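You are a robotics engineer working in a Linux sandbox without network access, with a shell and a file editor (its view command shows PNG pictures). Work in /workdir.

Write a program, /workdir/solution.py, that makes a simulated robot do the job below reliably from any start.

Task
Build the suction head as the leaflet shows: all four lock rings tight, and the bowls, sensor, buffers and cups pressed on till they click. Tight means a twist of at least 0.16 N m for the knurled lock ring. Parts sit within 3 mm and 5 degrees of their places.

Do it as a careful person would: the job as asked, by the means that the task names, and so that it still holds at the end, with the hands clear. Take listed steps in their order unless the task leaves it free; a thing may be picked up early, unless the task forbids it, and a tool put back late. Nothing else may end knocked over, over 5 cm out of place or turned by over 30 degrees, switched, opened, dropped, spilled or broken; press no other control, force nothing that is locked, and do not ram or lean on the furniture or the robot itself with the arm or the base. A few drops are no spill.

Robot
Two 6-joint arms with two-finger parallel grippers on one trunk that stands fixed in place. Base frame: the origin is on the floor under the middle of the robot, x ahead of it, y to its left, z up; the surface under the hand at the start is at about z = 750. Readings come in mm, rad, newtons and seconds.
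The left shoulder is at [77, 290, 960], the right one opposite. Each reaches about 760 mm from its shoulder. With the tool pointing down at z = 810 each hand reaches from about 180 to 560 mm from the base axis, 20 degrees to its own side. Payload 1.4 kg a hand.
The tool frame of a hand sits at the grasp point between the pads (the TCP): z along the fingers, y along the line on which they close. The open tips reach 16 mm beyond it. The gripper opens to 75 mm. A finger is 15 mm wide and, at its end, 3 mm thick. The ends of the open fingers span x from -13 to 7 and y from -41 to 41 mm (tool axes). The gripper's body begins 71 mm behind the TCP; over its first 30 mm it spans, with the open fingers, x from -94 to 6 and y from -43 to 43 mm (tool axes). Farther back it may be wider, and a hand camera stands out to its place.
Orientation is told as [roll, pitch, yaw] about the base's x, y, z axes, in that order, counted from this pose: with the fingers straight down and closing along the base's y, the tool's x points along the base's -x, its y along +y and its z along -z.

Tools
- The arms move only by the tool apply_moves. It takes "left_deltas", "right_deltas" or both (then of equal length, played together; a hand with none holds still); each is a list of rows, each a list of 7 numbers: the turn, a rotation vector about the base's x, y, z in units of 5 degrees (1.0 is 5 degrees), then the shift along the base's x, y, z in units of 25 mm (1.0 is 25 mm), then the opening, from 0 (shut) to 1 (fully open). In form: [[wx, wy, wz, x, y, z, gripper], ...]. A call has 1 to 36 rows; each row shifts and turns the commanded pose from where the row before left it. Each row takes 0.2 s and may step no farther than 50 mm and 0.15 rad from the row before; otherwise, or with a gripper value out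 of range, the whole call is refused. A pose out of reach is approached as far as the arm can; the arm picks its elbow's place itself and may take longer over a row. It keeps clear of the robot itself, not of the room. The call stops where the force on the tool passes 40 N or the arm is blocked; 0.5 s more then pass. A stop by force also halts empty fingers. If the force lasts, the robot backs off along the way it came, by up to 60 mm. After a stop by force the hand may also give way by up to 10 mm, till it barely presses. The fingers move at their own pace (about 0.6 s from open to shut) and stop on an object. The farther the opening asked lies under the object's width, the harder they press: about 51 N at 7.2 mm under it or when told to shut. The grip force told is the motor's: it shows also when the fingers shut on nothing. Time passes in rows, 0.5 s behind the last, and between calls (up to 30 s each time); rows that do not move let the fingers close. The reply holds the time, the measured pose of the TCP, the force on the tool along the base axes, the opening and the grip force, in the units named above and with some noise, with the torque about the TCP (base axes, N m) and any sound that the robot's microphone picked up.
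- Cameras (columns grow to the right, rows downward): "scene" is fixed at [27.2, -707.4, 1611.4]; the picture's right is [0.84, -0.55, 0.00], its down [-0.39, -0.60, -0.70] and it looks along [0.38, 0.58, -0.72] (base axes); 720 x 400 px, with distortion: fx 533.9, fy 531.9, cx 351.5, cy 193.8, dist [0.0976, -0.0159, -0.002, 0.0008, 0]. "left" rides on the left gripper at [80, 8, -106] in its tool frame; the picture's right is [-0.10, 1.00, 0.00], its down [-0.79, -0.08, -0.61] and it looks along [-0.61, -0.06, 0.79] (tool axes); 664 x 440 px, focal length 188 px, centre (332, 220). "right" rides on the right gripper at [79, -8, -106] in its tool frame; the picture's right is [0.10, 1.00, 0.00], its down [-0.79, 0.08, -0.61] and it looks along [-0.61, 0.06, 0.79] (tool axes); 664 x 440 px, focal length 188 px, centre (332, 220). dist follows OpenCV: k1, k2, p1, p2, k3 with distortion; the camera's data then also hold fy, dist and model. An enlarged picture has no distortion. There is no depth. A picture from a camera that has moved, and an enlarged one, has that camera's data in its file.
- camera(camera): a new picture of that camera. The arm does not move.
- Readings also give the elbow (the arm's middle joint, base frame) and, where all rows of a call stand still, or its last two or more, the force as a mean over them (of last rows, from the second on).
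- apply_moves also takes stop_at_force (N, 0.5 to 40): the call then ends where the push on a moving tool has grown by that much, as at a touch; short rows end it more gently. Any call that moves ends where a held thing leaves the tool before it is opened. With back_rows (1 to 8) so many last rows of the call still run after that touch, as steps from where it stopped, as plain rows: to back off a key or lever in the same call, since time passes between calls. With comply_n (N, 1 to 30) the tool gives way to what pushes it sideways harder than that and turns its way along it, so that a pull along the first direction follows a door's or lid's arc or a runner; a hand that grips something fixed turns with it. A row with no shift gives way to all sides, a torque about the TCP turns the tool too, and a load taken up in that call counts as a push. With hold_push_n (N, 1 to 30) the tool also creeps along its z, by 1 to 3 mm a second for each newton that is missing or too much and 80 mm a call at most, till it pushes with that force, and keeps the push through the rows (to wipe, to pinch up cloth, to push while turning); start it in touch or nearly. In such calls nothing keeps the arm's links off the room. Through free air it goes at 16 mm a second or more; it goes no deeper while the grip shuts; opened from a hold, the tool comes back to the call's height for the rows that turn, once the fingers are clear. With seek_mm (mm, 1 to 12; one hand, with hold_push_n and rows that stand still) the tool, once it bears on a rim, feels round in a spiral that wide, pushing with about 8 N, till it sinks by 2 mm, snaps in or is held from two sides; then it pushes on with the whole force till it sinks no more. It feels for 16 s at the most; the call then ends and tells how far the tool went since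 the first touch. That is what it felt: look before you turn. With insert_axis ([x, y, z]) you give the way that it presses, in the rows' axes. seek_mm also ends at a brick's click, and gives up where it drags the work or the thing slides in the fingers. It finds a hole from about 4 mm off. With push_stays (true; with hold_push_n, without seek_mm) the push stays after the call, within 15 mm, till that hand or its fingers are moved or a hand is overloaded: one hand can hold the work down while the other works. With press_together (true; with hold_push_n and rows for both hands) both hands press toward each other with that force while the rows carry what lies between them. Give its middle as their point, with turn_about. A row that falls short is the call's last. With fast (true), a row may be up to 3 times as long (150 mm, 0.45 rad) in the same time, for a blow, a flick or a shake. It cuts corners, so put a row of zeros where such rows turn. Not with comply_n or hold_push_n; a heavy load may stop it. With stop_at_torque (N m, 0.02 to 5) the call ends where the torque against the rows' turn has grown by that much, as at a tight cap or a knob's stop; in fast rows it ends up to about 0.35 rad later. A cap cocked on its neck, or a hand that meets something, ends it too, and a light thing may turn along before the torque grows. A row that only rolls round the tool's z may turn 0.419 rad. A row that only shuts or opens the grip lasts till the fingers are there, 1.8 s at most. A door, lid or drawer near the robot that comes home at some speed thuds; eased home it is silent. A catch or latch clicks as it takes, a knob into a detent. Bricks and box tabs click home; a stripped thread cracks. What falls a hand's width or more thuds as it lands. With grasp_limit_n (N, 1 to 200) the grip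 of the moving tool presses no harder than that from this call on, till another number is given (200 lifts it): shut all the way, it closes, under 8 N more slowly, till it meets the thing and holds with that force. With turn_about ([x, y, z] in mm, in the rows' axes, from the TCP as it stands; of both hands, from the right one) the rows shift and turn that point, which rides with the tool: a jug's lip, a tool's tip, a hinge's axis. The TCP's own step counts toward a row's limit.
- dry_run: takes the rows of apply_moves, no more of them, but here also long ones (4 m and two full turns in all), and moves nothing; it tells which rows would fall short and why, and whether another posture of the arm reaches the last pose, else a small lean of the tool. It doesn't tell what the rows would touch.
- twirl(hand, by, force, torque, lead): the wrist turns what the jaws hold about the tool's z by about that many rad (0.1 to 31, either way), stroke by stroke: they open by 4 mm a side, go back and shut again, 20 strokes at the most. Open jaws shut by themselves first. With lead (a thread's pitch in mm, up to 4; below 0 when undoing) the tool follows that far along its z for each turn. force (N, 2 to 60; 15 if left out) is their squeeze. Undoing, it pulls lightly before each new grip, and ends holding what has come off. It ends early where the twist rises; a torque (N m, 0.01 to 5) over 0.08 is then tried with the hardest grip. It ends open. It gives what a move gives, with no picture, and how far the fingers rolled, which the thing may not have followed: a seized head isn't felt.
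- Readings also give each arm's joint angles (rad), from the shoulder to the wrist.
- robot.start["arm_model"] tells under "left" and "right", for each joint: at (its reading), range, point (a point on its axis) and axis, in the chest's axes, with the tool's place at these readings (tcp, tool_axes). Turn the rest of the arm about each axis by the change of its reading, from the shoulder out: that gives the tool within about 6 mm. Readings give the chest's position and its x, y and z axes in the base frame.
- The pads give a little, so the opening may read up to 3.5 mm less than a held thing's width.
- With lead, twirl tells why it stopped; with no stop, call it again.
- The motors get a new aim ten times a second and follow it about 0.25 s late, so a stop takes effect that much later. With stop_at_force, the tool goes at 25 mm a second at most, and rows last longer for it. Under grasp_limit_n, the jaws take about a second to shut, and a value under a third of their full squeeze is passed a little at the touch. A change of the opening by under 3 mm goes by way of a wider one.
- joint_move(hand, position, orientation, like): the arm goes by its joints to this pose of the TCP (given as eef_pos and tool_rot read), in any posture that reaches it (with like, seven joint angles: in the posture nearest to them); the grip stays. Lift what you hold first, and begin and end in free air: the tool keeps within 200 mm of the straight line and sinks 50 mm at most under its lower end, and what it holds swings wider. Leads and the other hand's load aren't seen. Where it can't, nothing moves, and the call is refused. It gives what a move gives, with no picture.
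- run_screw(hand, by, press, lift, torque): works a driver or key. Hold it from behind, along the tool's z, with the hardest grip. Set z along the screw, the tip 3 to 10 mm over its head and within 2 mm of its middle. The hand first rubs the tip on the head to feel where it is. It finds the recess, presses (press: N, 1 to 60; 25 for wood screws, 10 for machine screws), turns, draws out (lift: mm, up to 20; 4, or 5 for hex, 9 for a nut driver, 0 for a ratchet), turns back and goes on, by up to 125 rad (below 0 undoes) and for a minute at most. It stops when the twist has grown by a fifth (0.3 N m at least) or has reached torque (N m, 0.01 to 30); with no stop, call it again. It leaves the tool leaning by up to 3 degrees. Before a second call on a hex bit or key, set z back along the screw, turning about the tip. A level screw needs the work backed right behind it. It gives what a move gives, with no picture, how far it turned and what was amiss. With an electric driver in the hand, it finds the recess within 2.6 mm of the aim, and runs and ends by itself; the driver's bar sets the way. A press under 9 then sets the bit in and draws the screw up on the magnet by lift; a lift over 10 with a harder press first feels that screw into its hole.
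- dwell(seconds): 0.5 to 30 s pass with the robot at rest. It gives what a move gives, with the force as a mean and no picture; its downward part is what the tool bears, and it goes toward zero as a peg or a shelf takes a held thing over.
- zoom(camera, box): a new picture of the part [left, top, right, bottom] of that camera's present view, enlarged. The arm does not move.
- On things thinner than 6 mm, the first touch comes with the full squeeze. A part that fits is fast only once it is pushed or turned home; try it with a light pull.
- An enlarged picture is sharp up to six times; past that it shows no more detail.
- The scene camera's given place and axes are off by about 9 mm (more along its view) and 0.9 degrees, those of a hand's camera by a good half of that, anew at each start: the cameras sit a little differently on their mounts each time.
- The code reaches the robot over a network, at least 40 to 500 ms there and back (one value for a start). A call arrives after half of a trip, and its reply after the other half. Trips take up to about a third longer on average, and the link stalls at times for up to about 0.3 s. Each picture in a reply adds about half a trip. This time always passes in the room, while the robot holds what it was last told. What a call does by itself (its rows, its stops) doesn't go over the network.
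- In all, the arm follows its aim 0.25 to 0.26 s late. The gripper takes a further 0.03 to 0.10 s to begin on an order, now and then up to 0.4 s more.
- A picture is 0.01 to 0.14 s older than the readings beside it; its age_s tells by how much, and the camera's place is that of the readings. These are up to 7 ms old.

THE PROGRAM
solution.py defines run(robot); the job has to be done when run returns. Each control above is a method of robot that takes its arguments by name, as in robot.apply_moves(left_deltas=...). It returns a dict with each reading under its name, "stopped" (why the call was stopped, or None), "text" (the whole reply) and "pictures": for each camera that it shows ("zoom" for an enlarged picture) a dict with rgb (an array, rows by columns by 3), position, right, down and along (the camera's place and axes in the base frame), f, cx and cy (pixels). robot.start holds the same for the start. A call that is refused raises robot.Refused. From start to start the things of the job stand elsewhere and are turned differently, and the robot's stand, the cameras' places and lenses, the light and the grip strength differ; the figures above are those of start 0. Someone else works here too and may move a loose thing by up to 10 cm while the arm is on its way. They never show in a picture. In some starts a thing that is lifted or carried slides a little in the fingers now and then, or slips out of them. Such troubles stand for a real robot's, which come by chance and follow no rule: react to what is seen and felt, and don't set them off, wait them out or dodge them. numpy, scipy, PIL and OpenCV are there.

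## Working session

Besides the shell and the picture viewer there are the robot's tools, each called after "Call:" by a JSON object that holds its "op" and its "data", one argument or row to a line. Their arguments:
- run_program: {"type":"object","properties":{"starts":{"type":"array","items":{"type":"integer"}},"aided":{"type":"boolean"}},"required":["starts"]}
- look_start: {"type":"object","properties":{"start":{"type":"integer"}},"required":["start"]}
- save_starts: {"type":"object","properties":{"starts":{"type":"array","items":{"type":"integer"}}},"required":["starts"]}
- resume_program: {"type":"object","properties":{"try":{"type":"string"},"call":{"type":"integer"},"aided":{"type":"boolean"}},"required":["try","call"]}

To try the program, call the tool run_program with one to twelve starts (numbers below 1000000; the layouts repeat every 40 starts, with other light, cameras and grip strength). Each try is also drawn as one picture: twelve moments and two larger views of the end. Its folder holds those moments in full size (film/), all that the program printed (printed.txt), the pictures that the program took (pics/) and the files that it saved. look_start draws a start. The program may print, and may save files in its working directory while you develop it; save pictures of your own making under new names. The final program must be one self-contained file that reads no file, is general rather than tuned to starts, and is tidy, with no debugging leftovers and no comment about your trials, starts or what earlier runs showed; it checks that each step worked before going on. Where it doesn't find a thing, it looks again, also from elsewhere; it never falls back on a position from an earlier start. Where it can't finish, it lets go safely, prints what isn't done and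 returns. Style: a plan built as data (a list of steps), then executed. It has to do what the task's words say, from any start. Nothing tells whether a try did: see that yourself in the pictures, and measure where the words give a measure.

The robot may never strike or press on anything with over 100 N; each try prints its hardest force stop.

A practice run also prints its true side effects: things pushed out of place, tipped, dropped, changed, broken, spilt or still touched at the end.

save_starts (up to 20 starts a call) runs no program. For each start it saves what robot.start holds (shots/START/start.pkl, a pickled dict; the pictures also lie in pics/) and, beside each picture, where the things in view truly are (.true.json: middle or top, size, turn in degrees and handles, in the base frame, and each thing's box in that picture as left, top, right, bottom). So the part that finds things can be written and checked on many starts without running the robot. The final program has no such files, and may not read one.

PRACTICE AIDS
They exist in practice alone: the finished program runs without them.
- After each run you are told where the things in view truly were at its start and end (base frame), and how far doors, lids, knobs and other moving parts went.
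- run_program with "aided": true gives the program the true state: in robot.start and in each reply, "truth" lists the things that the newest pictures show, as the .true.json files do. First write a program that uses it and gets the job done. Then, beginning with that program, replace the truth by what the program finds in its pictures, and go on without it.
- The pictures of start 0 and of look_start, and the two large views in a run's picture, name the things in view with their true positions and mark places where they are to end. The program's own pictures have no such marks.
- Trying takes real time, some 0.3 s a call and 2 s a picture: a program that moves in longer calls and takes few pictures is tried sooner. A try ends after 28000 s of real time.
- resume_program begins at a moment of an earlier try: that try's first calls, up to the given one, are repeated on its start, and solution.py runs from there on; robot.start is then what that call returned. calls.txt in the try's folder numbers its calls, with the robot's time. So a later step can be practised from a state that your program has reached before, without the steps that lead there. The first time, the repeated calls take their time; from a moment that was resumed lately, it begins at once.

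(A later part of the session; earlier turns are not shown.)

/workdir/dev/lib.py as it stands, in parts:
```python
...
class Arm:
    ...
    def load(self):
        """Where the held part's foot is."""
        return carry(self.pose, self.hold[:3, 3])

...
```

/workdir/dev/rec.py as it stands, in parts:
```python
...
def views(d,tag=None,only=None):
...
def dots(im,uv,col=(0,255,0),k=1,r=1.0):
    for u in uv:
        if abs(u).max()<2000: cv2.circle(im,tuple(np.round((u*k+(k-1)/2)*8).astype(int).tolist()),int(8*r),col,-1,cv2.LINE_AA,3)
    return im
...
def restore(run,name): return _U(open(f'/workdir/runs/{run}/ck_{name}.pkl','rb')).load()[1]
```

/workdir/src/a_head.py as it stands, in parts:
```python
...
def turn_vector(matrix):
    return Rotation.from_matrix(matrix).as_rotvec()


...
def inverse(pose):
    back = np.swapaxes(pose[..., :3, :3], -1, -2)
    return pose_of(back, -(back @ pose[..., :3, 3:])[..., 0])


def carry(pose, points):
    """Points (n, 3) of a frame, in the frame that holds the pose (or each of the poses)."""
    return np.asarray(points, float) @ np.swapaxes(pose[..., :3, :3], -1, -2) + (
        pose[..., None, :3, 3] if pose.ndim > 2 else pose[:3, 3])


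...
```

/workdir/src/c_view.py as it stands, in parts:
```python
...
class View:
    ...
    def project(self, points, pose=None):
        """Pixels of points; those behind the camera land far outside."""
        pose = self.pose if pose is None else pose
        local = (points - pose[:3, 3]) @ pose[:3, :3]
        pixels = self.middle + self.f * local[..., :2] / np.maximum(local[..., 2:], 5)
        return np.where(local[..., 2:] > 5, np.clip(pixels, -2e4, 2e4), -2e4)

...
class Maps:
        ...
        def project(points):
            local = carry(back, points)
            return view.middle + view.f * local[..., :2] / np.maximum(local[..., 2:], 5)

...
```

```bash
cd /workdir/dev && cat build.py full.py lie.py ed.py rec.py fits.py ov.py txt.py; ls ../runs | tail -30; df -h /workdir | tail -1; nproc; free -g
```

```text
"""build.py [tail.py]: join the sources into solution.py; with a tail, a development run"""
import sys,glob,re
src=''.join(open(f).read() for f in sorted(glob.glob('/workdir/src/[a-z]_*.py')))
open('/workdir/dev/lib.py','w').write(src+'\ndef dev_view(*a): pass\ndef dev_part(*a): pass\n')
if len(sys.argv)>1:
    out=src+open('/workdir/dev/devlog.py').read()+open(sys.argv[1]).read()
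else:
    out=''.join(l for l in src.splitlines(True) if not l.rstrip().endswith('# DEV')).rstrip()+'\n'
open('/workdir/solution.py','w').write(out)

RESUME = None
SKIP = range(0, 16)
LIMIT = 5
def main(robot):
    if RESUME:
        bench, first = restore(*RESUME)
        for arm in bench.arms: arm.take(robot.start) if arm.hand + '_eef_pos' in robot.start else 0
    else:
        bench, first = Bench(robot), 0; bench.survey()
    end = 'done'
    for k in range(first, len(PLAN)):
        if k in SKIP: continue
        checkpoint((bench, k), str(k)); print('STEP', k, PLAN[k], 't', bench.working.reply['t'])
        if not carry_out(robot, bench, PLAN[k]):
            end = 'FAILED at %d %s' % (k, PLAN[k]); break
    finish(robot, bench)
    import resource
    return end + ', troubles %d, not in %d, slid %d, MB %d' % (*(open('dev.txt').read().count(w) for w in ('TROUBLE', 'NOT IN', 'SLID')), resource.getrusage(0).ru_maxrss / 1000)

LIMIT = 6
def main(robot):
    global choose_part
    bench = Bench(robot); bench.survey(); used = []; out = []
    out.append('missing %s' % {k: n - len(bench.loose(k)) for k, n in COUNTS.items() if n != len(bench.loose(k))})
    odd = [p for p in bench.parts if p.axis[2] < 0.98]
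    plain_choice = choose_part
    for k, part in enumerate(odd):
        step = next(s for s in PLAN if s.kind == part.kind and s not in used and s.action is not tighten and not any(u.site == s.site for u in used)); used.append(step)
        others = [p for p in bench.loose(part.kind) if p is not part]
        for p in others: p.failures += 10
        checkpoint((bench, k), str(k)); print('STEP', k, step, 't', bench.working.reply['t'])
        ok = carry_out(robot, bench, step)
        for p in others: p.failures -= 10
        out.append('%s%s' % (part.kind, '' if ok else ' FAILED'))
    finish(robot, bench)
    import resource
    return ' '.join(out) + ', troubles %d, not in %d, slid %d, MB %d' % (*(open('dev.txt').read().count(w) for w in ('TROUBLE', 'NOT IN', 'SLID')), resource.getrusage(0).ru_maxrss / 1000)
def sub(path, *pairs):
    path='/workdir/'+path; s=open(path).read()
    for a,b in zip(pairs[::2],pairs[1::2]):
        assert s.count(a)==1,(path,a,s.count(a))
        s=s.replace(a,b)
    open(path,'w').write(s)
def cut(path, start, end, new=''):
    path='/workdir/'+path; s=open(path).read(); assert s.count(start)==1,(start,s.count(start))
    i=s.index(start); j=s.index(end,i) if end else len(s)
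    open(path,'w').write(s[:i]+new+s[j:])
"""reading recorded runs"""
from lib import *
import pickle
from x import tile
np.set_printoptions(precision=2,suppress=True,linewidth=200)
def calls(d):
    f=open(f'/workdir/runs/{d}/calls.pkl','rb');out=[]
    while True:
        try: out.append(pickle.load(f))
        except (EOFError,pickle.UnpicklingError): return out
def shot(reply,cam=None):
    p=dict(reply['pictures'][cam] if cam else list(reply['pictures'].values())[0]);p['rgb']=cv2.imdecode(p['rgb'],cv2.IMREAD_UNCHANGED);return p
def fitlog(d):
    f=open(f'/workdir/runs/{d}/fits.pkl','rb');out=[]
    while True:
        try: out.append(pickle.load(f))
        except EOFError: return out
def views(d,tag=None,only=None):
    C=calls(d);out=[]
    import os
    base=restore(d,'0')[0].arms[0].calibration.base if os.path.exists(f'/workdir/runs/{d}/ck_0.pkl') else None
    for r in pickle.load(open(f'/workdir/runs/{d}/views.pkl','rb')):
        if only is not None and r['n'] not in only: continue
        if tag and not any(t in r['tag'] for t in ([tag] if isinstance(tag,str) else tag)): continue
        v=View(shot(C[r['n']][2]),r['pose']);v.__dict__.update({k:x for k,x in r.items() if k!='pose'});v.truth=C[r['n']][2].get('truth')
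        for side in (-1,1): v.hide(finger_corners(v.width,side),3,v.mount)
        v.hide(HAND_CORNERS,3,v.mount)
        if base is not None: v.hide_box(ROBOT_DECK+[[-4],[4]],base)
        v.bare=v.hidden.copy()
        out.append(v)
    return out
def dots(im,uv,col=(0,255,0),k=1,r=1.0):
    for u in uv:
        if abs(u).max()<2000: cv2.circle(im,tuple(np.round((u*k+(k-1)/2)*8).astype(int).tolist()),int(8*r),col,-1,cv2.LINE_AA,3)
    return im
def overlay(w,k=2):
    return dots(cv2.resize(w.rgb,None,fx=k,fy=k,interpolation=cv2.INTER_CUBIC),w.project(fixture_outline(w.eye,True)[0]),k=k)
class _U(pickle.Unpickler):
    def persistent_load(s, i): return None
    def find_class(s, m, n):
        import lib
        return getattr(lib,n) if 'run_path' in m else super().find_class(m, n)
def restore(run,name): return _U(open(f'/workdir/runs/{run}/ck_{name}.pkl','rb')).load()[1]
"""fits.py run pattern [first] [count]: tile fit pictures"""
import sys,glob,cv2,numpy as np,re
F=[f for d in sys.argv[1].split(',') for f in sorted(glob.glob(f'/workdir/runs/{d}/fits/*.jpg')) if re.search(sys.argv[2],f.split('/')[-1])]
a=int(sys.argv[3]) if len(sys.argv)>3 else 0;n=int(sys.argv[4]) if len(sys.argv)>4 else 6
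print(len(F));I=[cv2.imread(f) for f in F[a:][:n]];c=2 if n<=4 else 3 if n<=9 else 4
while len(I)%c: I.append(I[0]*0)
im=np.vstack([np.hstack(I[i:i+c]) for i in range(0,len(I),c)]);k=min(1,1500/im.shape[1])
cv2.imwrite('/workdir/tmp/a.png',cv2.resize(im,None,fx=k,fy=k,interpolation=cv2.INTER_AREA))
"""ov.py run n,n: views with the fixture and deck drawn"""
from rec import *
import sys
d=sys.argv[1];V=views(d,only=set(map(int,sys.argv[2].split(','))));b=restore(d,'0')[0];I=[]
for v in V:
    base=b.arms[v.hand=='right'].calibration.base
    print(v.n,v.located,v.hand,'eye',v.eye,'in base',carry(inverse(base),v.eye),'f %.0f'%v.f,v.reading)
    im=(np.clip(255*(v.rgb/255.)**.7,0,255)*(1-.3*(v.hidden[...,None]>0))).astype(np.uint8)[...,::-1].copy()
    I.append(dots(im,v.project(fixture_outline(v.eye)[0]),(255,0,255)))
while len(I)%2: I.append(I[0]*0)
cv2.imwrite('/workdir/tmp/a.png',np.vstack([np.hstack(I[i:i+2]) for i in range(0,len(I),2)]))
"""txt.py run first last: what the replies say beyond the readings"""
from rec import *
import sys,re
C=calls(sys.argv[1])
for n,(name,a,r) in enumerate(C):
    if int(sys.argv[2])<=n<=int(sys.argv[3]) and 't' in r:
        h='left' if 'left_deltas' in a or a.get('hand')=='left' else 'right'
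        extra=[l for l in r['text'].splitlines() if not re.match(r'(t|\w+ joints allow[^:]*|left_\w[\w ]*|right_\w[\w ]*|chest \w+):', l)]
        print(n,name[:5],len(a.get(h+'_deltas',[])),{k:v for k,v in a.items() if k in('hold_push_n','seek_mm','stop_at_torque')},r['t'],np.array(r[h+'_eef_pos']),np.array(r[h+'_force']),np.array(r[h+'_ft_torque']),r[h+'_gripper_width'],' | '.join(extra))
014_start6
015_start5
015_start6
016_start3
016_start5
016_start7
016_start8
017_start5
018_start3
018_start5
018_start7
018_start8
019_start3
019_start5
019_start7
020_start0
020_start1
020_start3
020_start5
020_start7
020_start8
021_start10
021_start11
021_start14
021_start17
021_start18
021_start19
021_start2
021_start3
021_start7
/dev/vda        252G  5.8G   76G   8% /
2
               total        used        free      shared  buff/cache   available
Mem:               3           0           3           0           0           3
Swap:              0           0           0
```

View /workdir/start0/pics/000_scene.png

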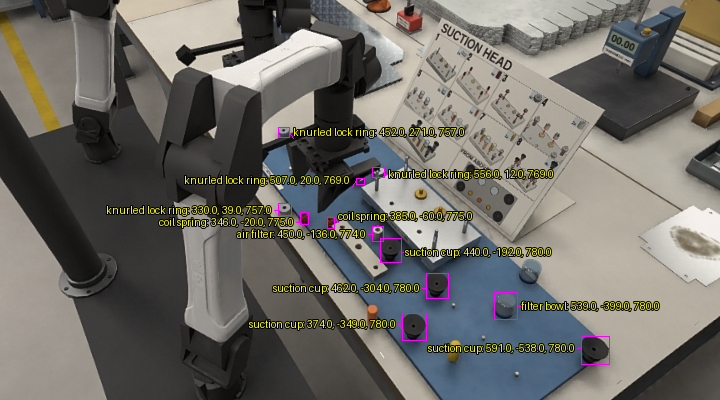

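```bash
cd /workdir/dev && cat devlog.py && python ov.py 021_start18 54,56,73,143
```

```text
import pickle, sys, time, traceback
class Recorder:
    """logs every call to calls.pkl (a stream of pickles; pictures as png)"""
    def __init__(s, robot):
        s.r, s.start, s.Refused, s.n = robot, robot.start, robot.Refused, 0
        s.file = open('calls.pkl', 'wb'); s.put('start', {}, robot.start)
    def put(s, name, args, reply):
        reply = dict(reply)
        reply['pictures'] = {c: dict(p, rgb=cv2.imencode('.png', p['rgb'], [cv2.IMWRITE_PNG_COMPRESSION, 1])[1]) for c, p in reply.get('pictures', {}).items()}
        pickle.dump((name, args, reply), s.file); s.file.flush()
    def __getattr__(s, name):
        def call(**args):
            reply = getattr(s.r, name)(**args); s.n += 1; s.put(name, args, reply); return reply
        return call
np.set_printoptions(precision=2, suppress=True, linewidth=200)
def run(robot):
    global REC
    out = sys.stdout; sys.stdout = open('dev.txt', 'w', buffering=1); t = time.time(); REC = Recorder(robot); end = None
    try: end = main(REC)
    except Exception:
        traceback.print_exc(file=sys.stdout); end = traceback.format_exc()[-300:]
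    sys.stdout = out
    print('wall %.0f cpu %.0f' % (time.time() - t, time.process_time()), end or '')

import os
DEV = dict(views=[], k=0)
def dev_view(arm, view):
    view.n = REC.n
    DEV['views'].append(dict(n=REC.n, tag='wide' if view.f < 200 else 'zoom', hand=arm.hand, pose=view.pose, located=view.located, tool=arm.pose, mount=arm.calibration.mount, width=arm.width, reading=arm.reading, sides=arm.sides))
    pickle.dump(DEV['views'], open('views.pkl', 'wb'))
    if hasattr(view, 'share') and (not view.located or view.share < 0.6 or view.chi > 30): print('    view', REC.n, view.located, 'f %.0f share %.2f chi %.0f' % (view.f, view.share, view.chi), view.step * [1, 1, 1, 57, 57, 57])
def dev_part(views, shape, pose, tag):
    os.makedirs('fits', exist_ok=True); kind = [k for k in SHAPES if SHAPES[k] is shape][0]
    for v in views:
        im = np.clip(255 * (v.rgb / 255.) ** 0.7 * (1 - 0.25 * (v.hidden[..., None] > 0)), 0, 255).astype(np.uint8)
        p = np.r_[carry(pose, shape.outline(carry(inverse(pose), v.eye), 1.5)[0])]
        for pts, col in ((p, (0, 255, 0)), (fixture_outline(v.eye)[0], (255, 0, 255))):
            for u in v.project(pts):
                if abs(u).max() < 2000: cv2.circle(im, tuple(np.round(u * 8).astype(int).tolist()), 8, col, -1, cv2.LINE_AA, 3)
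        cv2.putText(im, '%d %s' % (v.n, tag), (5, 18), 0, 0.6, (255, 255, 0), 2)
        cv2.imwrite('fits/%04d_%s_%s.jpg' % (v.n, tag, kind), im[..., ::-1], [cv2.IMWRITE_JPEG_QUALITY, 85])
    pickle.dump((tag, kind, [v.n for v in views], pose), open('fits.pkl', 'ab'))
class _P(pickle.Pickler):
    def persistent_id(s, o): return 'robot' if isinstance(o, Recorder) else None
class _U(pickle.Unpickler):
    def persistent_load(s, i): return REC
    def find_class(s, m, n): return globals()[n] if n in ('Bench', 'Arm', 'Chain', 'Calibration', 'Part', 'Solid', 'Stop') else super().find_class(m, n)
def checkpoint(state, name):
    import copyreg, types
    mod = sys.modules.setdefault(Bench.__module__, types.ModuleType(Bench.__module__))
    for k, v in list(globals().items()):
        if isinstance(v, type): setattr(mod, k, v)
    _P(open('ck_%s.pkl' % name, 'wb')).dump((REC.n, state)); print('CHECKPOINT', name, REC.n)
def restore(run, name):
    REC.n, state = _U(open('/workdir/runs/%s/ck_%s.pkl' % (run, name), 'rb')).load(); return state
def say(tag, r, hand):
    import re
    extra = [l for l in r['text'].splitlines() if not re.match(r'(t|\w+ joints allow[^:]*|left_\w[\w ]*|right_\w[\w ]*|chest \w+):', l)]
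    print('  ', tag, REC.n, 't %.1f' % r['t'], 'F', np.array(r[hand + '_force']), 'M', np.array(r[hand + '_ft_torque']), 'w', r[hand + '_gripper_width'], r['stopped'] or '', ' | '.join(extra))
56 False left eye [-301.29  385.79  126.39] in base [172.11 242.57 891.47] f 925 [0.37 0.38 2.37 0.65 1.54 0.15]
73 False left eye [-312.27  382.78  114.37] in base [160.95 239.7  879.57] f 907 [0.38 0.28 2.48 0.49 1.56 0.21]
143 True left eye [ 39.14 136.06 269.08] in base [ 510.91  -11.67 1030.02] f 188 [0.36 1.24 0.58 1.29 0.69 1.7 ]
```

View /workdir/tmp/a.png

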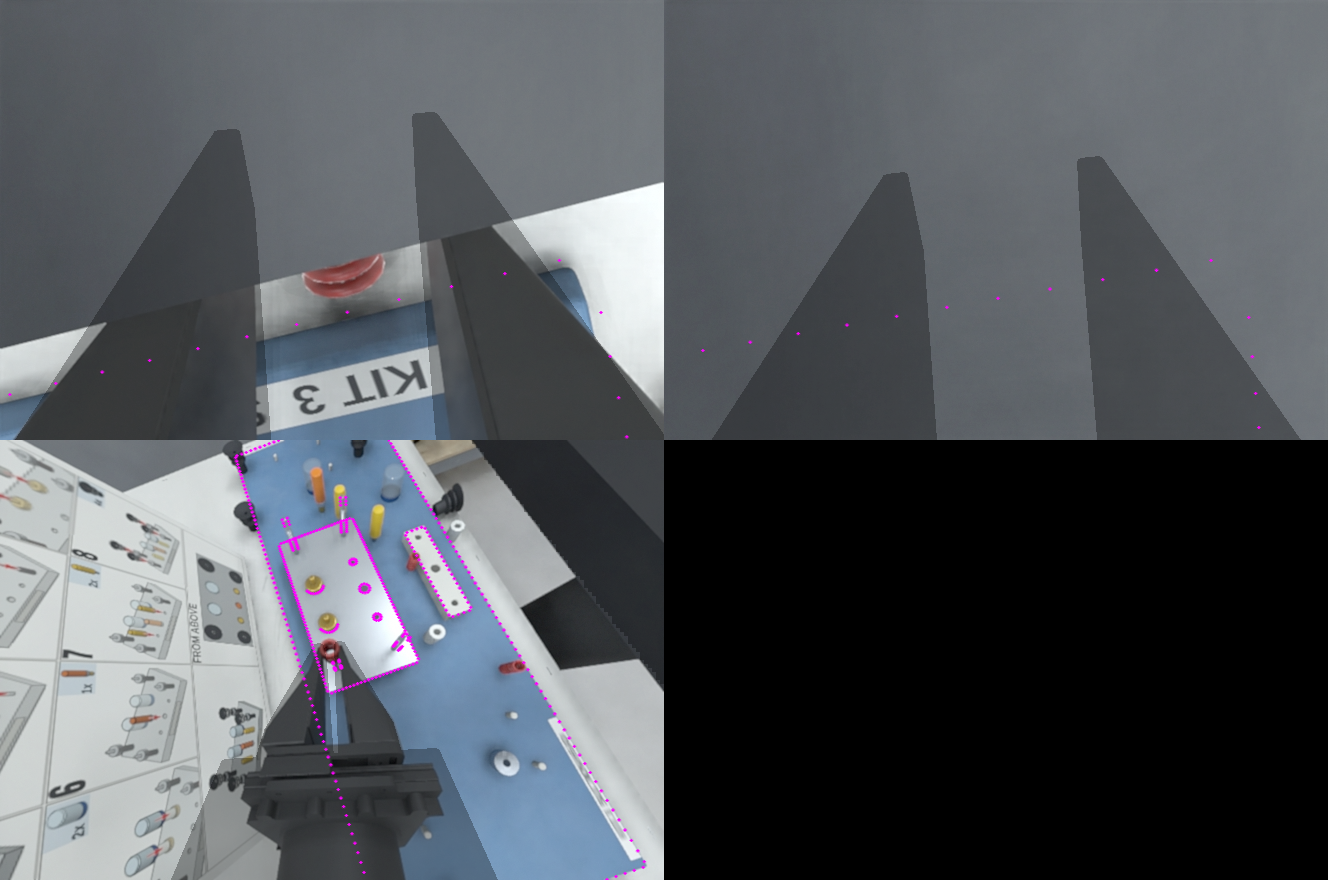

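```bash
cd /workdir/dev && cat > dk.py <<'E'
from rec import *
import sys
d=sys.argv[1];V=[v for v in views(d,'wide') if v.located][:int(sys.argv[2])];b=restore(d,'0')[0];I=[]
for v in V[::int(sys.argv[3])]:
    base=b.arms[v.hand=='right'].calibration.base
    print(v.n,v.hand,'in base',carry(inverse(base),v.eye))
    im=(np.clip(255*(v.rgb/255.)**.5,0,255)).astype(np.uint8)[...,::-1].copy()
    for x,z,c in ((162,858,(0,255,0)),(162,790,(0,255,255)),(190,858,(0,0,255))):
        dots(im,v.project(carry(base,[(x,y,z) for y in range(-430,431,10)])),c)
    cv2.putText(im,str(v.n),(5,18),0,.6,(0,255,255),2)
    I.append(im)
while len(I)%2: I.append(I[0]*0)
cv2.imwrite('/workdir/tmp/a.png',np.vstack([np.hstack(I[i:i+2]) for i in range(0,len(I),2)]))
E
python dk.py 021_start18 14 2
```

```text
2 left in base [ 238.06  125.9  1090.14]
7 left in base [ 265.04   -9.55 1017.86]
13 left in base [ 427.99  124.49 1007.71]
19 left in base [ 244.88  268.71 1022.67]
29 right in base [ 392.49 -244.44 1018.03]
35 right in base [ 213.47 -360.09 1018.39]
41 right in base [ 400.23 -512.7  1017.43]
```

View /workdir/tmp/a.png

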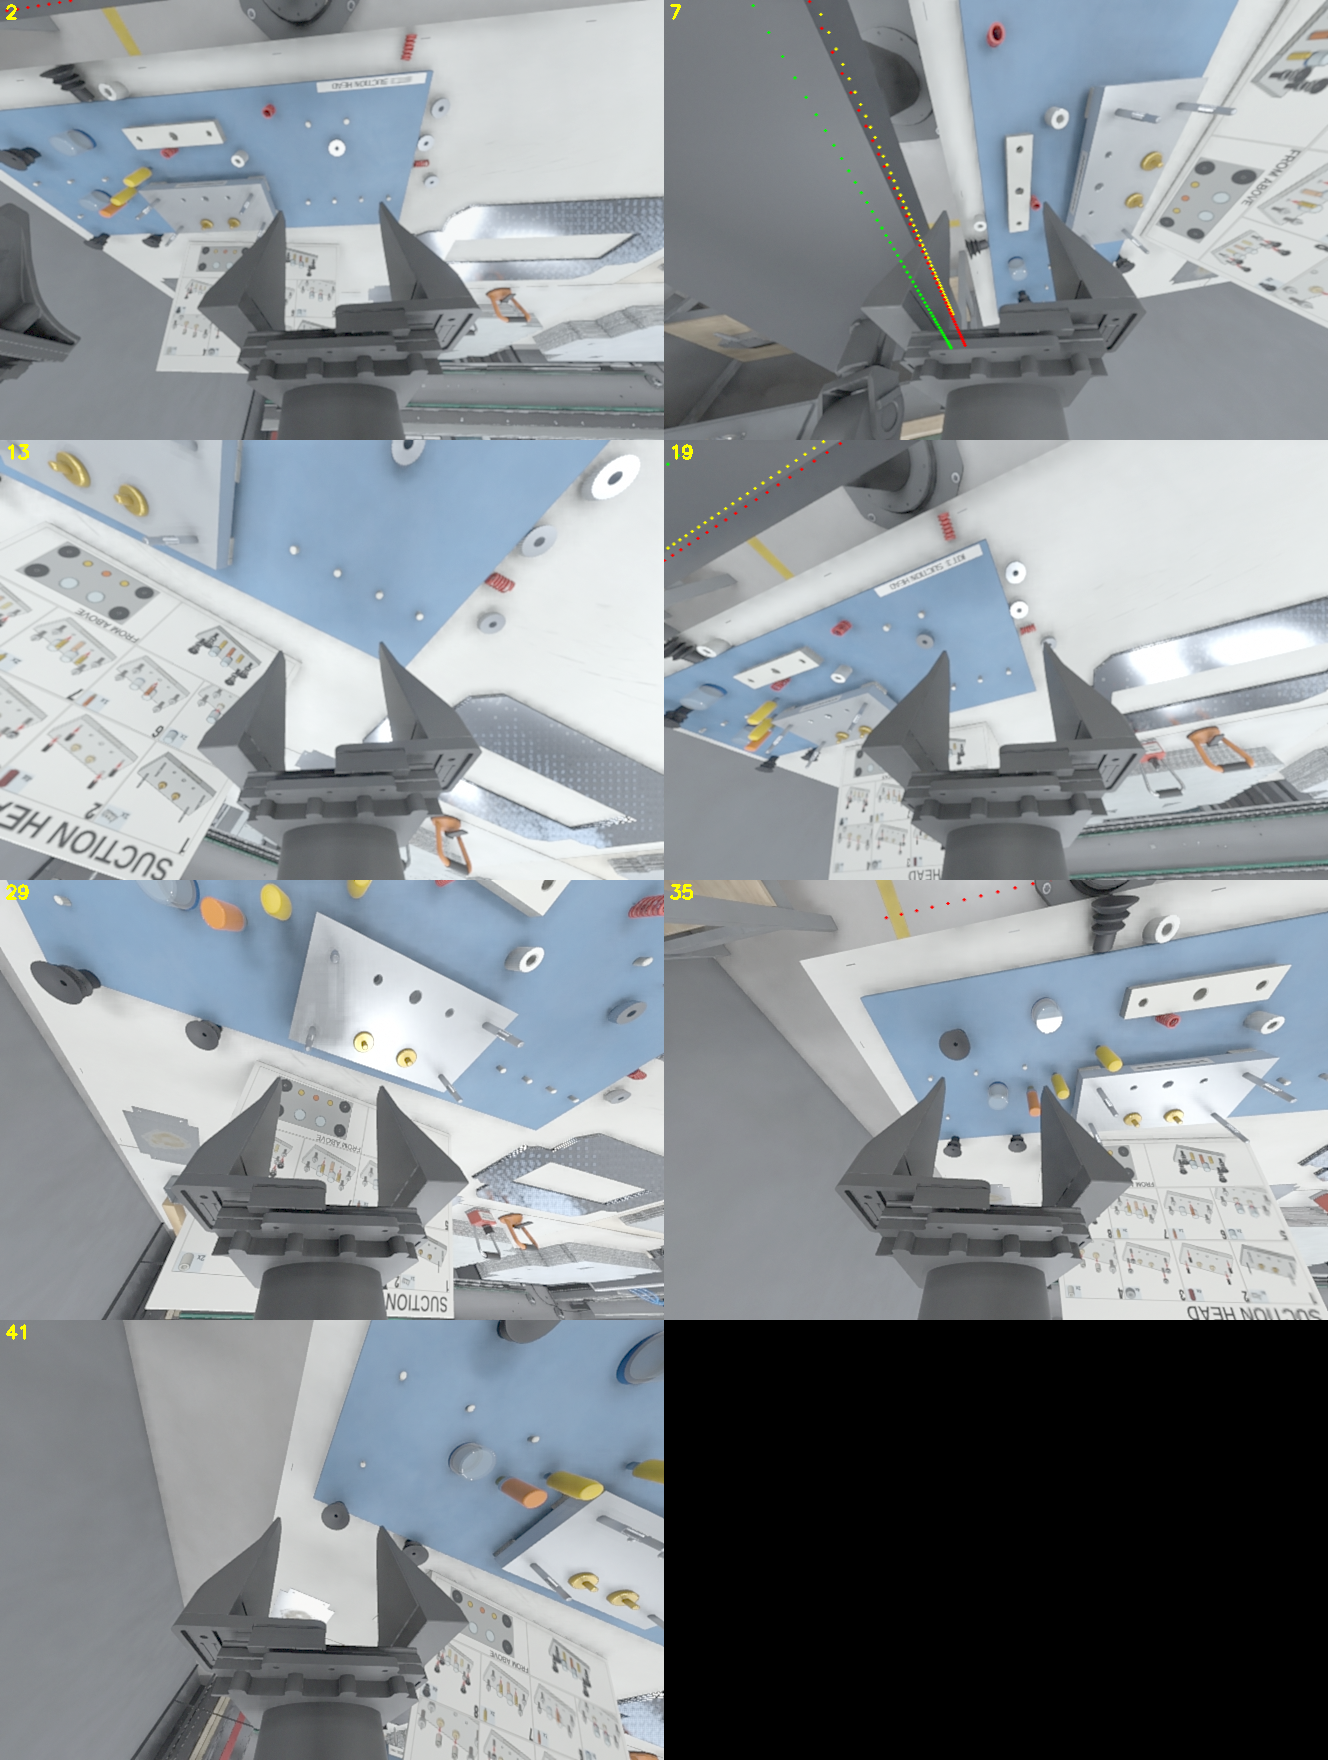

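```bash
cd /workdir/dev && cat > dk2.py <<'E'
from rec import *
import sys
I=[]
for d in sys.argv[1].split(','):
    V=[v for v in views(d,'wide',only=set(range(5,12))) if v.located][:1];b=restore(d,'0')[0]
    for v in V:
        base=b.arms[v.hand=='right'].calibration.base
        print(d,v.n,v.hand,'in base',carry(inverse(base),v.eye),'mat in base',inverse(base)[:3,3],np.degrees(np.arctan2(base[0,1],base[0,0])))
        im=(np.clip(255*(v.rgb/255.)**.5,0,255)).astype(np.uint8)[...,::-1].copy()
        for x,z,c in ((162,858,(0,255,0)),(162,790,(0,255,255)),(190,858,(0,0,255))):
            dots(im,v.project(carry(base,[(x,y,z) for y in range(-430,431,10)])),c)
        cv2.putText(im,d,(5,18),0,.6,(0,255,255),2)
        I.append(im[:,:500])
while len(I)%3: I.append(I[0]*0)
cv2.imwrite('/workdir/tmp/a.png',np.vstack([np.hstack(I[i:i+3]) for i in range(0,len(I),3)]))
E
python dk2.py 021_start2,021_start3,021_start7,021_start10,021_start11,021_start14,021_start17,021_start18,021_start19,020_start0,020_start1,020_start5
```

```text
021_start2 7 left in base [ 253.4   -10.19 1011.89] mat in base [ 434.87 -148.54  752.53] -0.33618688932370977
021_start3 7 left in base [ 237.87  -57.55 1017.83] mat in base [ 424.86 -192.9   755.45] 0.43251483504113275
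021_start7 7 left in base [ 293.1  -155.37 1018.06] mat in base [ 378.6  -384.34  758.15] -45.641814420097475Traceback (most recent call last):
  File "/workdir/dev/dk2.py", line 5, in <module>
    V=[v for v in views(d,'wide',only=set(range(5,12))) if v.located][:1];b=restore(d,'0')[0]
                                                                            ~~~~~~~^^^^^^^
  File "/workdir/dev/rec.py", line 43, in restore
    def restore(run,name): return _U(open(f'/workdir/runs/{run}/ck_{name}.pkl','rb')).load()[1]
                                     ~~~~^^^^^^^^^^^^^^^^^^^^^^^^^^^^^^^^^^^^^^^^^^^
FileNotFoundError: [Errno 2] No such file or directory: '/workdir/runs/021_start10/ck_0.pkl'
```

View /workdir/tmp/a.png

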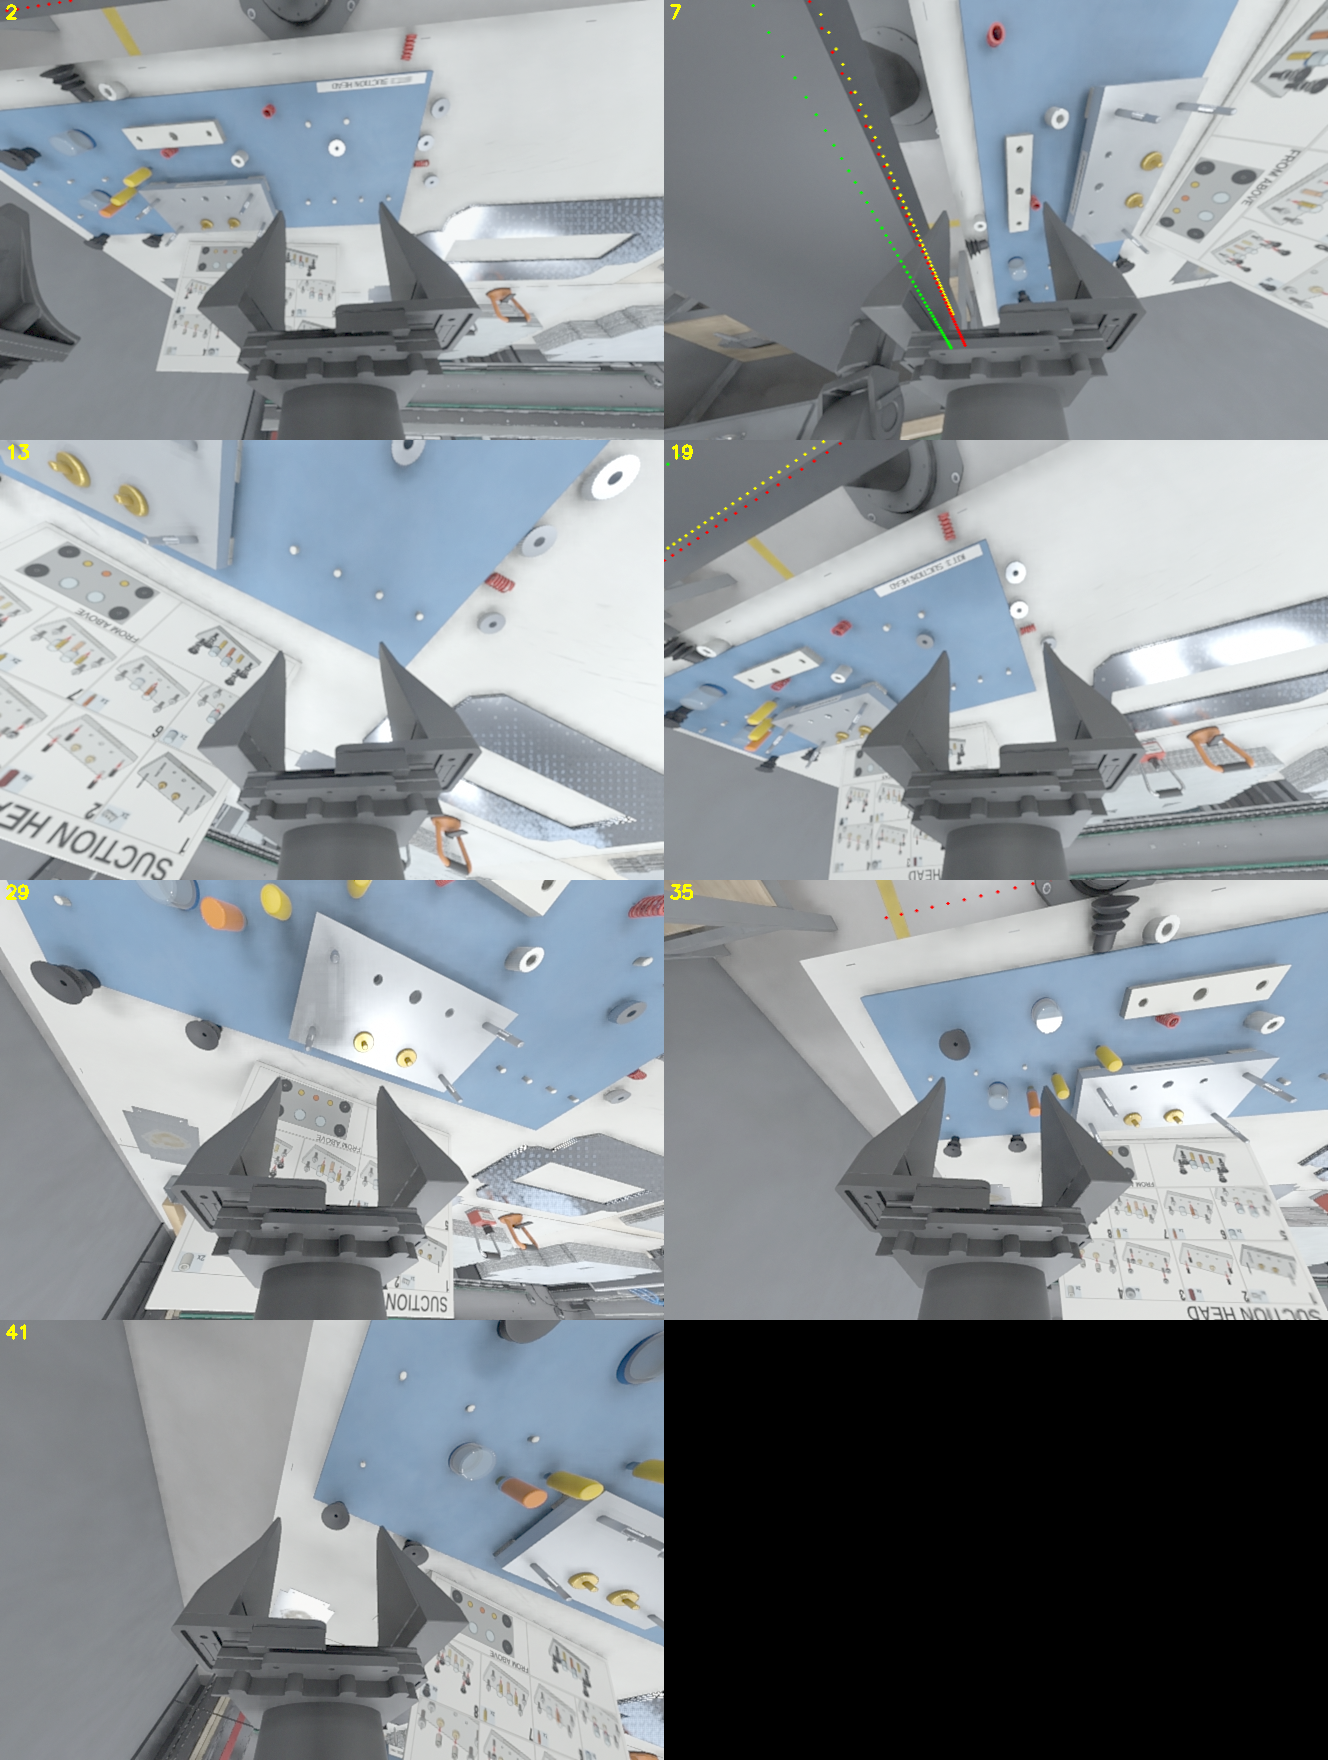

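```bash
cd /workdir/dev && sed -i "s/b=restore(d,'0')\[0\]/b=restore(d,'0' if d<'020' or d>'021' else '16')[0]/" dk2.py && python dk2.py 021_start2,021_start3,021_start7,021_start11,021_start14,021_start17,021_start18,021_start19,020_start0,020_start1,020_start5,020_start8
```

```text
021_start2 7 left in base [ 253.4   -10.19 1011.89] mat in base [ 434.87 -148.54  752.53] -0.33618688932370977
021_start3 7 left in base [ 237.87  -57.55 1017.83] mat in base [ 424.86 -192.9   755.45] 0.43251483504113275
021_start7 7 left in base [ 293.1  -155.37 1018.06] mat in base [ 378.6  -384.34  758.15] -45.641814420097475
021_start11 7 left in base [ 330.6    77.95 1019.22] mat in base [532.28 -43.23 759.08] -0.012024850744164862
021_start14 7 left in base [ 328.51   72.71 1013.01] mat in base [540.79 -49.07 750.7 ] -0.40044386996904
021_start17 7 left in base [ 274.49  119.57 1019.3 ] mat in base [487.47  -1.11 758.57] -0.4968041007894783
021_start18 7 left in base [ 265.04   -9.55 1017.86] mat in base [ 466.87 -147.    761.33] -0.7436580254803701
021_start19 7 left in base [ 199.18   89.41 1012.2 ] mat in base [399.57 -45.43 753.3 ] 0.08872903530573896
020_start0 7 left in base [ 326.75  -14.69 1014.34] mat in base [ 525.72 -143.93  756.93] -0.2677772987858244
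020_start1 7 left in base [ 255.03   43.1  1015.66] mat in base [443.13 -89.14 754.36] 0.2088422543097604
020_start5 7 left in base [ 177.15  138.09 1015.7 ] mat in base [376.69   0.4  757.41] -0.11029751430573538
020_start8 7 left in base [ 232.07   39.5  1020.  ] mat in base [430.27 -93.29 756.64] 0.5230680181422203
```

View /workdir/tmp/a.png

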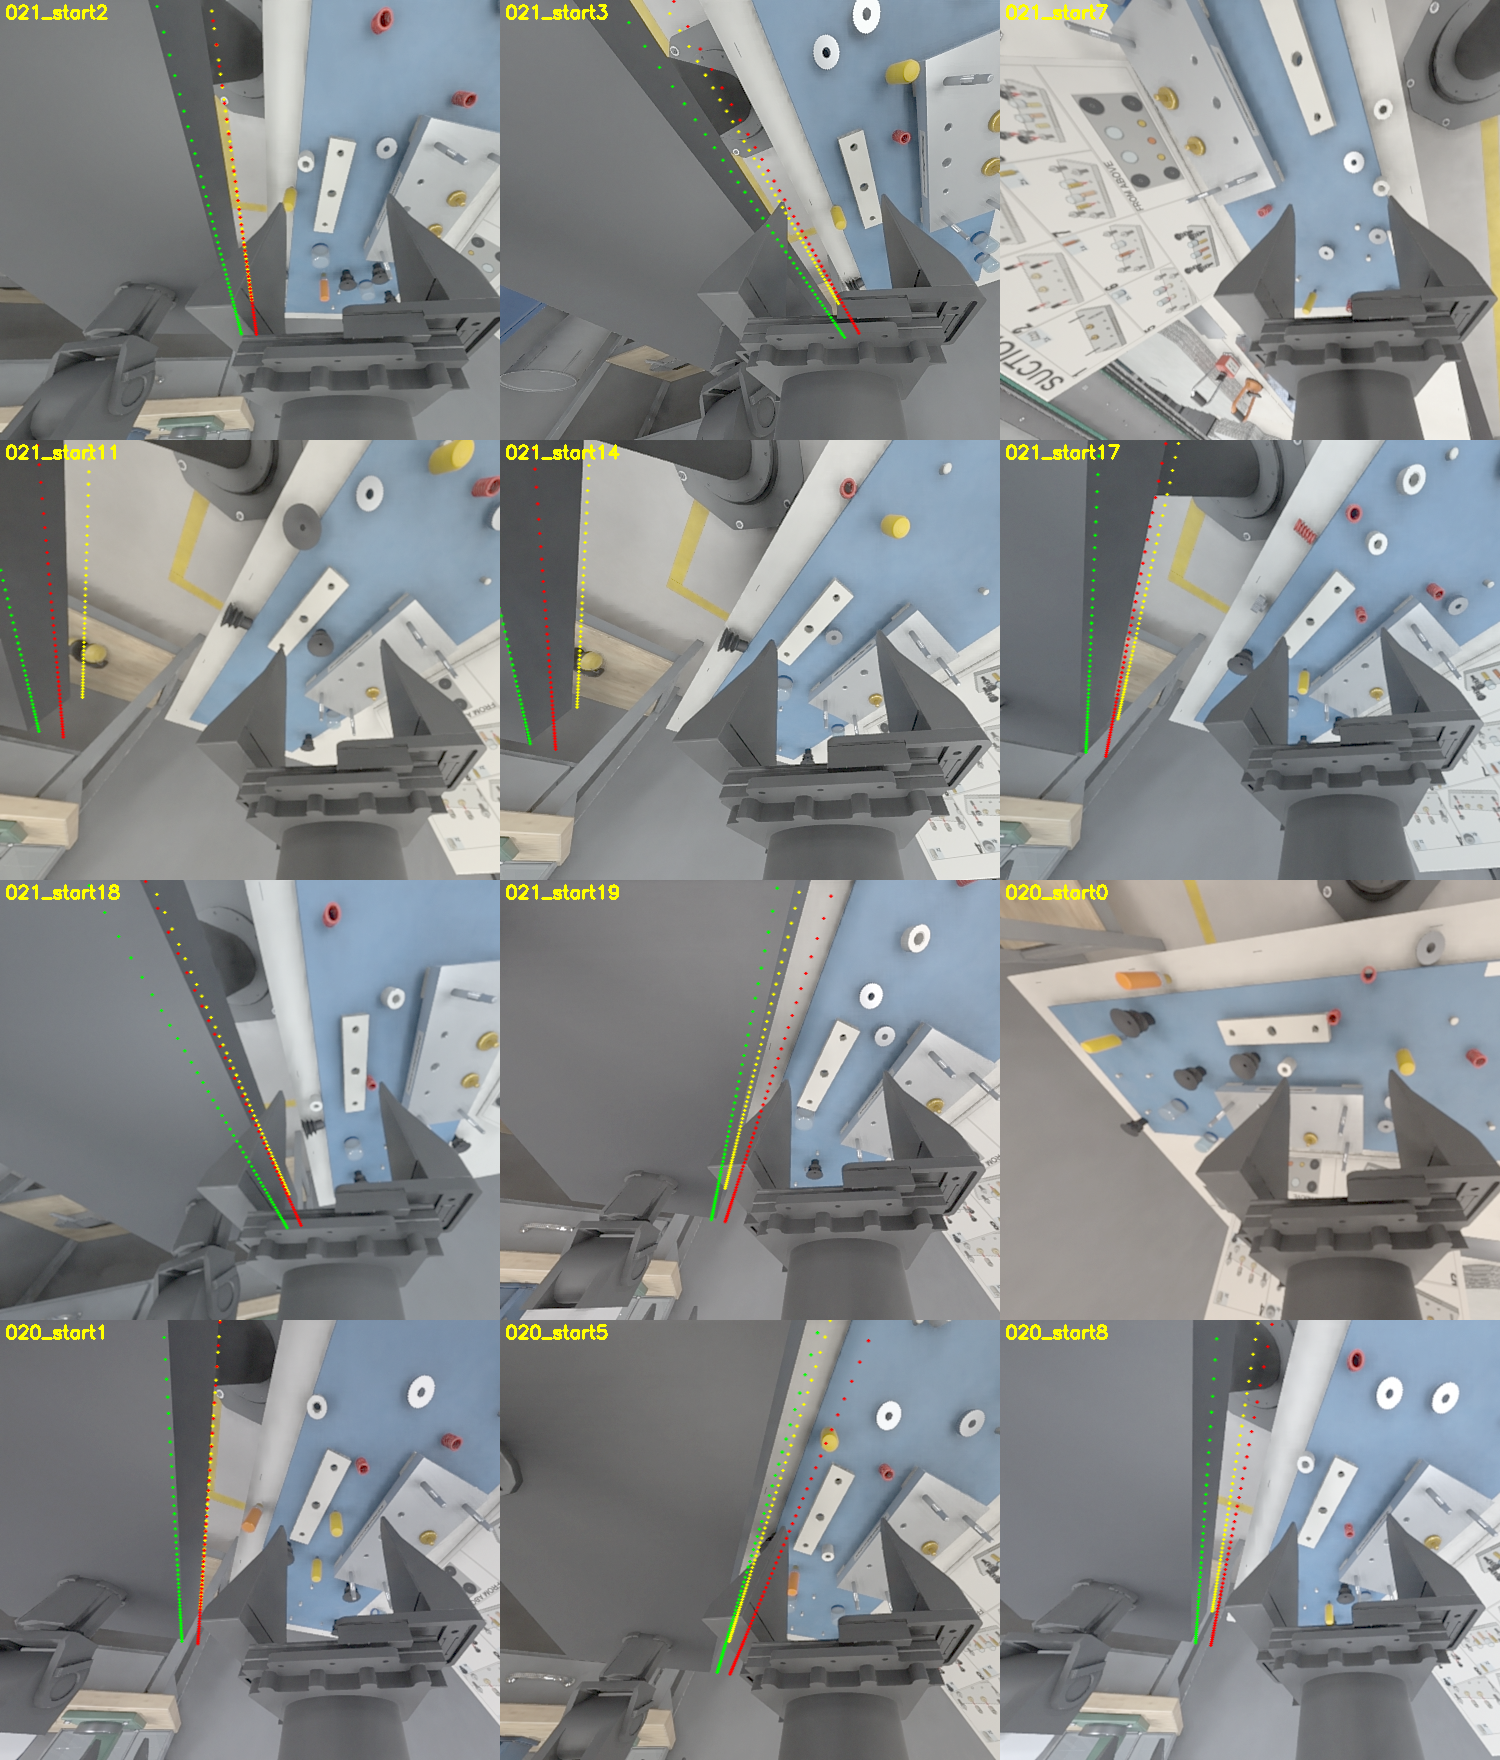

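```bash
cd /workdir/dev && ls ../shots/18 ../shots/18/pics; cat > bs.py <<'E'
from rec import *
import sys,json,glob
for d in sys.argv[1].split(','):
    s=int(d.split('start')[1]);b=restore(d,'0' if d<'020' or d>'021' else '16')[0]
    T={}
    for f in glob.glob(f'/workdir/shots/{s}/pics/*.true.json'):
        J=json.load(open(f));J=J if isinstance(J,list) else J.get('things',J)
        for t in J:
            p=t.get('middle') or t.get('top')
            if p: T[tuple(p)]=t['name']
    T=np.array(list(T))
    for arm in b.arms:
        P=carry(inverse(arm.calibration.base),[p.middle for p in b.parts])
        D=np.linalg.norm(P[:,None]-T[None],axis=2);ok=D.min(1)<35
        e=P[ok]-T[D.argmin(1)[ok]]
        print(d,arm.hand,ok.sum(),np.median(e,0),e.std(0),'foot',arm.chain.points[0],'off',arm.calibration.state[6:12]*57,'tilt',turn_vector(arm.calibration.base[:3,:3])*57)
E
python bs.py 021_start2,021_start3,021_start7,021_start11,021_start14,021_start17,021_start18,021_start19,020_start0,020_start1,020_start5,020_start8
```

```text
../shots/18:
pics
start.pkl

../shots/18/pics:
000_left.json
000_left.png
000_left.true.json
000_right.json
000_right.png
000_right.true.json
000_scene.json
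000_scene.png
000_scene.true.jsonTraceback (most recent call last):
  File "/workdir/dev/bs.py", line 14, in <module>
    D=np.linalg.norm(P[:,None]-T[None],axis=2);ok=D.min(1)<35
                     ~~~~~~~~~^~~~~~~~
ValueError: operands could not be broadcast together with shapes (19,1,3) (1,0) 
```

```bash
cd /workdir/dev && head -c 600 ../shots/18/pics/000_left.true.json
```

```text
{"time_s": 0.0, "things": [{"name": "coil spring", "centre": [220.0, 217.0, 757.0], "size": [15.0, 15.0, 26.0], "yaw": 83.0, "tilt": 90, "foot_top_z": [747.0, 767.0], "box": [400, 34, 418, 61]}, {"name": "coil spring", "centre": [322.0, -169.0, 775.0], "size": [15.0, 15.0, 26.0], "yaw": 33.0, "tilt": 0, "foot_top_z": [762.0, 788.0], "box": [161, 147, 179, 159]}, {"name": "coil spring", "centre": [274.0, 21.0, 775.0], "size": [15.0, 15.0, 26.0], "yaw": -80.0, "tilt": 0, "foot_top_z": [762.0, 788.0], "box": [262, 104, 276, 118]}, {"name": "coil spring", "centre": [383.0, 272.0, 757.0], "size": [
```

```bash
cd /workdir/dev && sed -i "s/t.get('middle') or t.get('top')/t.get('centre')/" bs.py && python bs.py 021_start2,021_start3,021_start7,021_start11,021_start14,021_start17,021_start18,021_start19,020_start0,020_start1,020_start5,020_start8
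```

```text
021_start2 left 16 [-9.29 -2.78 -6.99] [1.36 0.42 1.98] foot [ 60.  300.  919.1] off [-0.05  0.33  0.76 -0.52 -1.39 -1.42] tilt [ 0.2  -1.53  0.33]
021_start2 right 16 [ 7.66  0.15 -3.39] [1.34 0.43 0.75] foot [  60.  -300.   919.1] off [-0.04  0.06 -0.42 -2.16 -0.52  1.11] tilt [ 0.07 -0.14 -0.25]
021_start3 left 16 [-21.16   1.44  -4.15] [1.85 0.6  2.29] foot [ 60.  300.  919.1] off [ 0.02  0.29 -0.03  4.69  0.21 -0.89] tilt [-0.37 -1.04 -0.43]
021_start3 right 16 [-7.84 -0.44 -5.33] [0.3  0.23 1.17] foot [  60.  -300.   919.1] off [-0.01  0.34  0.06  0.88  0.09  1.14] tilt [-0.05 -0.83  0.04]
021_start7 left 16 [-8.11 -2.53 -4.56] [2.17 1.41 3.42] foot [ 60.  300.  919.1] off [ 0.38  0.52  0.69 -0.49 -0.28 -1.58] tilt [ 0.58 -1.   45.4 ]
021_start7 right 16 [-12.56  -6.44  -4.47] [3.99 2.64 3.96] foot [  60.  -300.   919.1] off [-0.06  0.19  0.16  1.99  2.15 -2.08] tilt [ 0.61 -1.36 45.87]
021_start11 left 15 [-12.5    1.81  -1.6 ] [0.15 0.21 0.95] foot [ 60.  300.  919.1] off [-0.   -0.07 -0.07  2.49  0.18 -1.69] tilt [ 0.12 -0.72  0.01]
021_start11 right 15 [-6.94  1.96 -2.72] [0.6  0.18 1.17] foot [  60.  -300.   919.1] off [-0.03 -0.07 -0.01  0.77 -0.57  0.53] tilt [-0.06 -0.76 -0.11]
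021_start14 left 16 [-2.46 -3.24 -8.65] [1.69 0.57 2.11] foot [ 60.  300.  919.1] off [ 0.09  0.12  0.46 -1.64 -0.89 -0.79] tilt [ 0.24 -1.38  0.4 ]
021_start14 right 16 [-6.88 -8.22  0.39] [2.39 0.8  1.82] foot [  60.  -300.   919.1] off [-0.13 -0.12 -0.4   2.42  1.69 -3.71] tilt [-0.23 -0.83  0.54]
021_start17 left 16 [-7.06 -5.12 -2.53] [1.96 0.69 1.3 ] foot [ 60.  300.  919.1] off [ 0.1  -0.16  0.22  0.31 -1.23  1.61] tilt [ 0.2  -0.58  0.49]
021_start17 right 16 [-3.05  5.14 -0.66] [1.4  0.69 1.62] foot [  60.  -300.   919.1] off [-0.15 -0.27 -0.41  0.25 -1.8   1.15] tilt [-0.18 -0.42 -0.26]
021_start18 left 16 [20.99 -0.42  1.34] [14.09  3.2   2.77] foot [ 60.  300.  919.1] off [ 0.07  0.11 -2.26 -4.13  0.34  0.75] tilt [-0.04 -0.67  0.74]
021_start18 right 16 [-7.72 -0.84 -3.76] [2.1  1.15 2.49] foot [  60.  -300.   919.1] off [-0.15  0.06  0.33  0.89 -1.13 -4.17] tilt [ 0.03 -0.48 -0.06]
021_start19 left 16 [ 4.53 -0.63 -6.45] [1.18 0.52 1.61] foot [ 60.  300.  919.1] off [-0.    0.45  0.36 -2.44  0.09  0.95] tilt [ 0.01 -1.03 -0.09]
021_start19 right 16 [-14.22   2.43 -10.71] [2.61 0.87 1.8 ] foot [  60.  -300.   919.1] off [-0.04  0.7   1.34 -0.45 -1.84 -1.71] tilt [-0.03 -1.26 -0.46]
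020_start0 left 16 [-19.22   1.48  -1.71] [1.03 0.85 3.16] foot [ 60.  300.  919.1] off [-0.07  0.18 -1.23  5.04  0.19  0.29] tilt [-0.53 -1.21  0.27]
020_start0 right 16 [-20.75   6.39  -7.76] [4.08 1.03 1.7 ] foot [  60.  -300.   919.1] off [-0.09  0.31 -0.07  2.98 -2.4   0.09] tilt [ 0.16 -1.48 -0.89]
020_start1 left 16 [-1.96  5.48 -5.48] [1.13 0.32 1.4 ] foot [ 60.  300.  919.1] off [ 0.02 -0.26  0.64 -0.95  1.28 -3.2 ] tilt [ 0.03 -1.02 -0.21]
020_start1 right 16 [12.84 -1.2  -2.08] [0.95 0.38 0.91] foot [  60.  -300.   919.1] off [ 0.01  0.05 -0.56 -2.69  0.35 -1.64] tilt [-0.09 -0.51  0.25]
020_start5 left 15 [-17.89  -4.29  -2.98] [0.54 0.27 1.39] foot [ 60.  300.  919.1] off [-0.02  0.24  0.55  2.53 -0.96  1.72] tilt [ 0.14 -0.98  0.11]
020_start5 right 15 [ 0.29  1.37 -6.88] [0.84 0.2  1.2 ] foot [  60.  -300.   919.1] off [-0.   -0.14  0.87 -2.27 -0.55 -0.05] tilt [-0.04 -0.77 -0.19]
020_start8 left 15 [-15.87   0.9   -2.21] [2.54 0.91 1.93] foot [ 60.  300.  919.1] off [-0.01  0.02  0.33  2.94  1.48  2.32] tilt [-0.05 -1.06 -0.52]
020_start8 right 15 [-6.96  4.01 -4.15] [2.92 1.05 1.86] foot [  60.  -300.   919.1] off [-0.05  0.48 -0.29  0.16 -2.04 -0.98] tilt [-0.07 -0.92 -0.61]
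```

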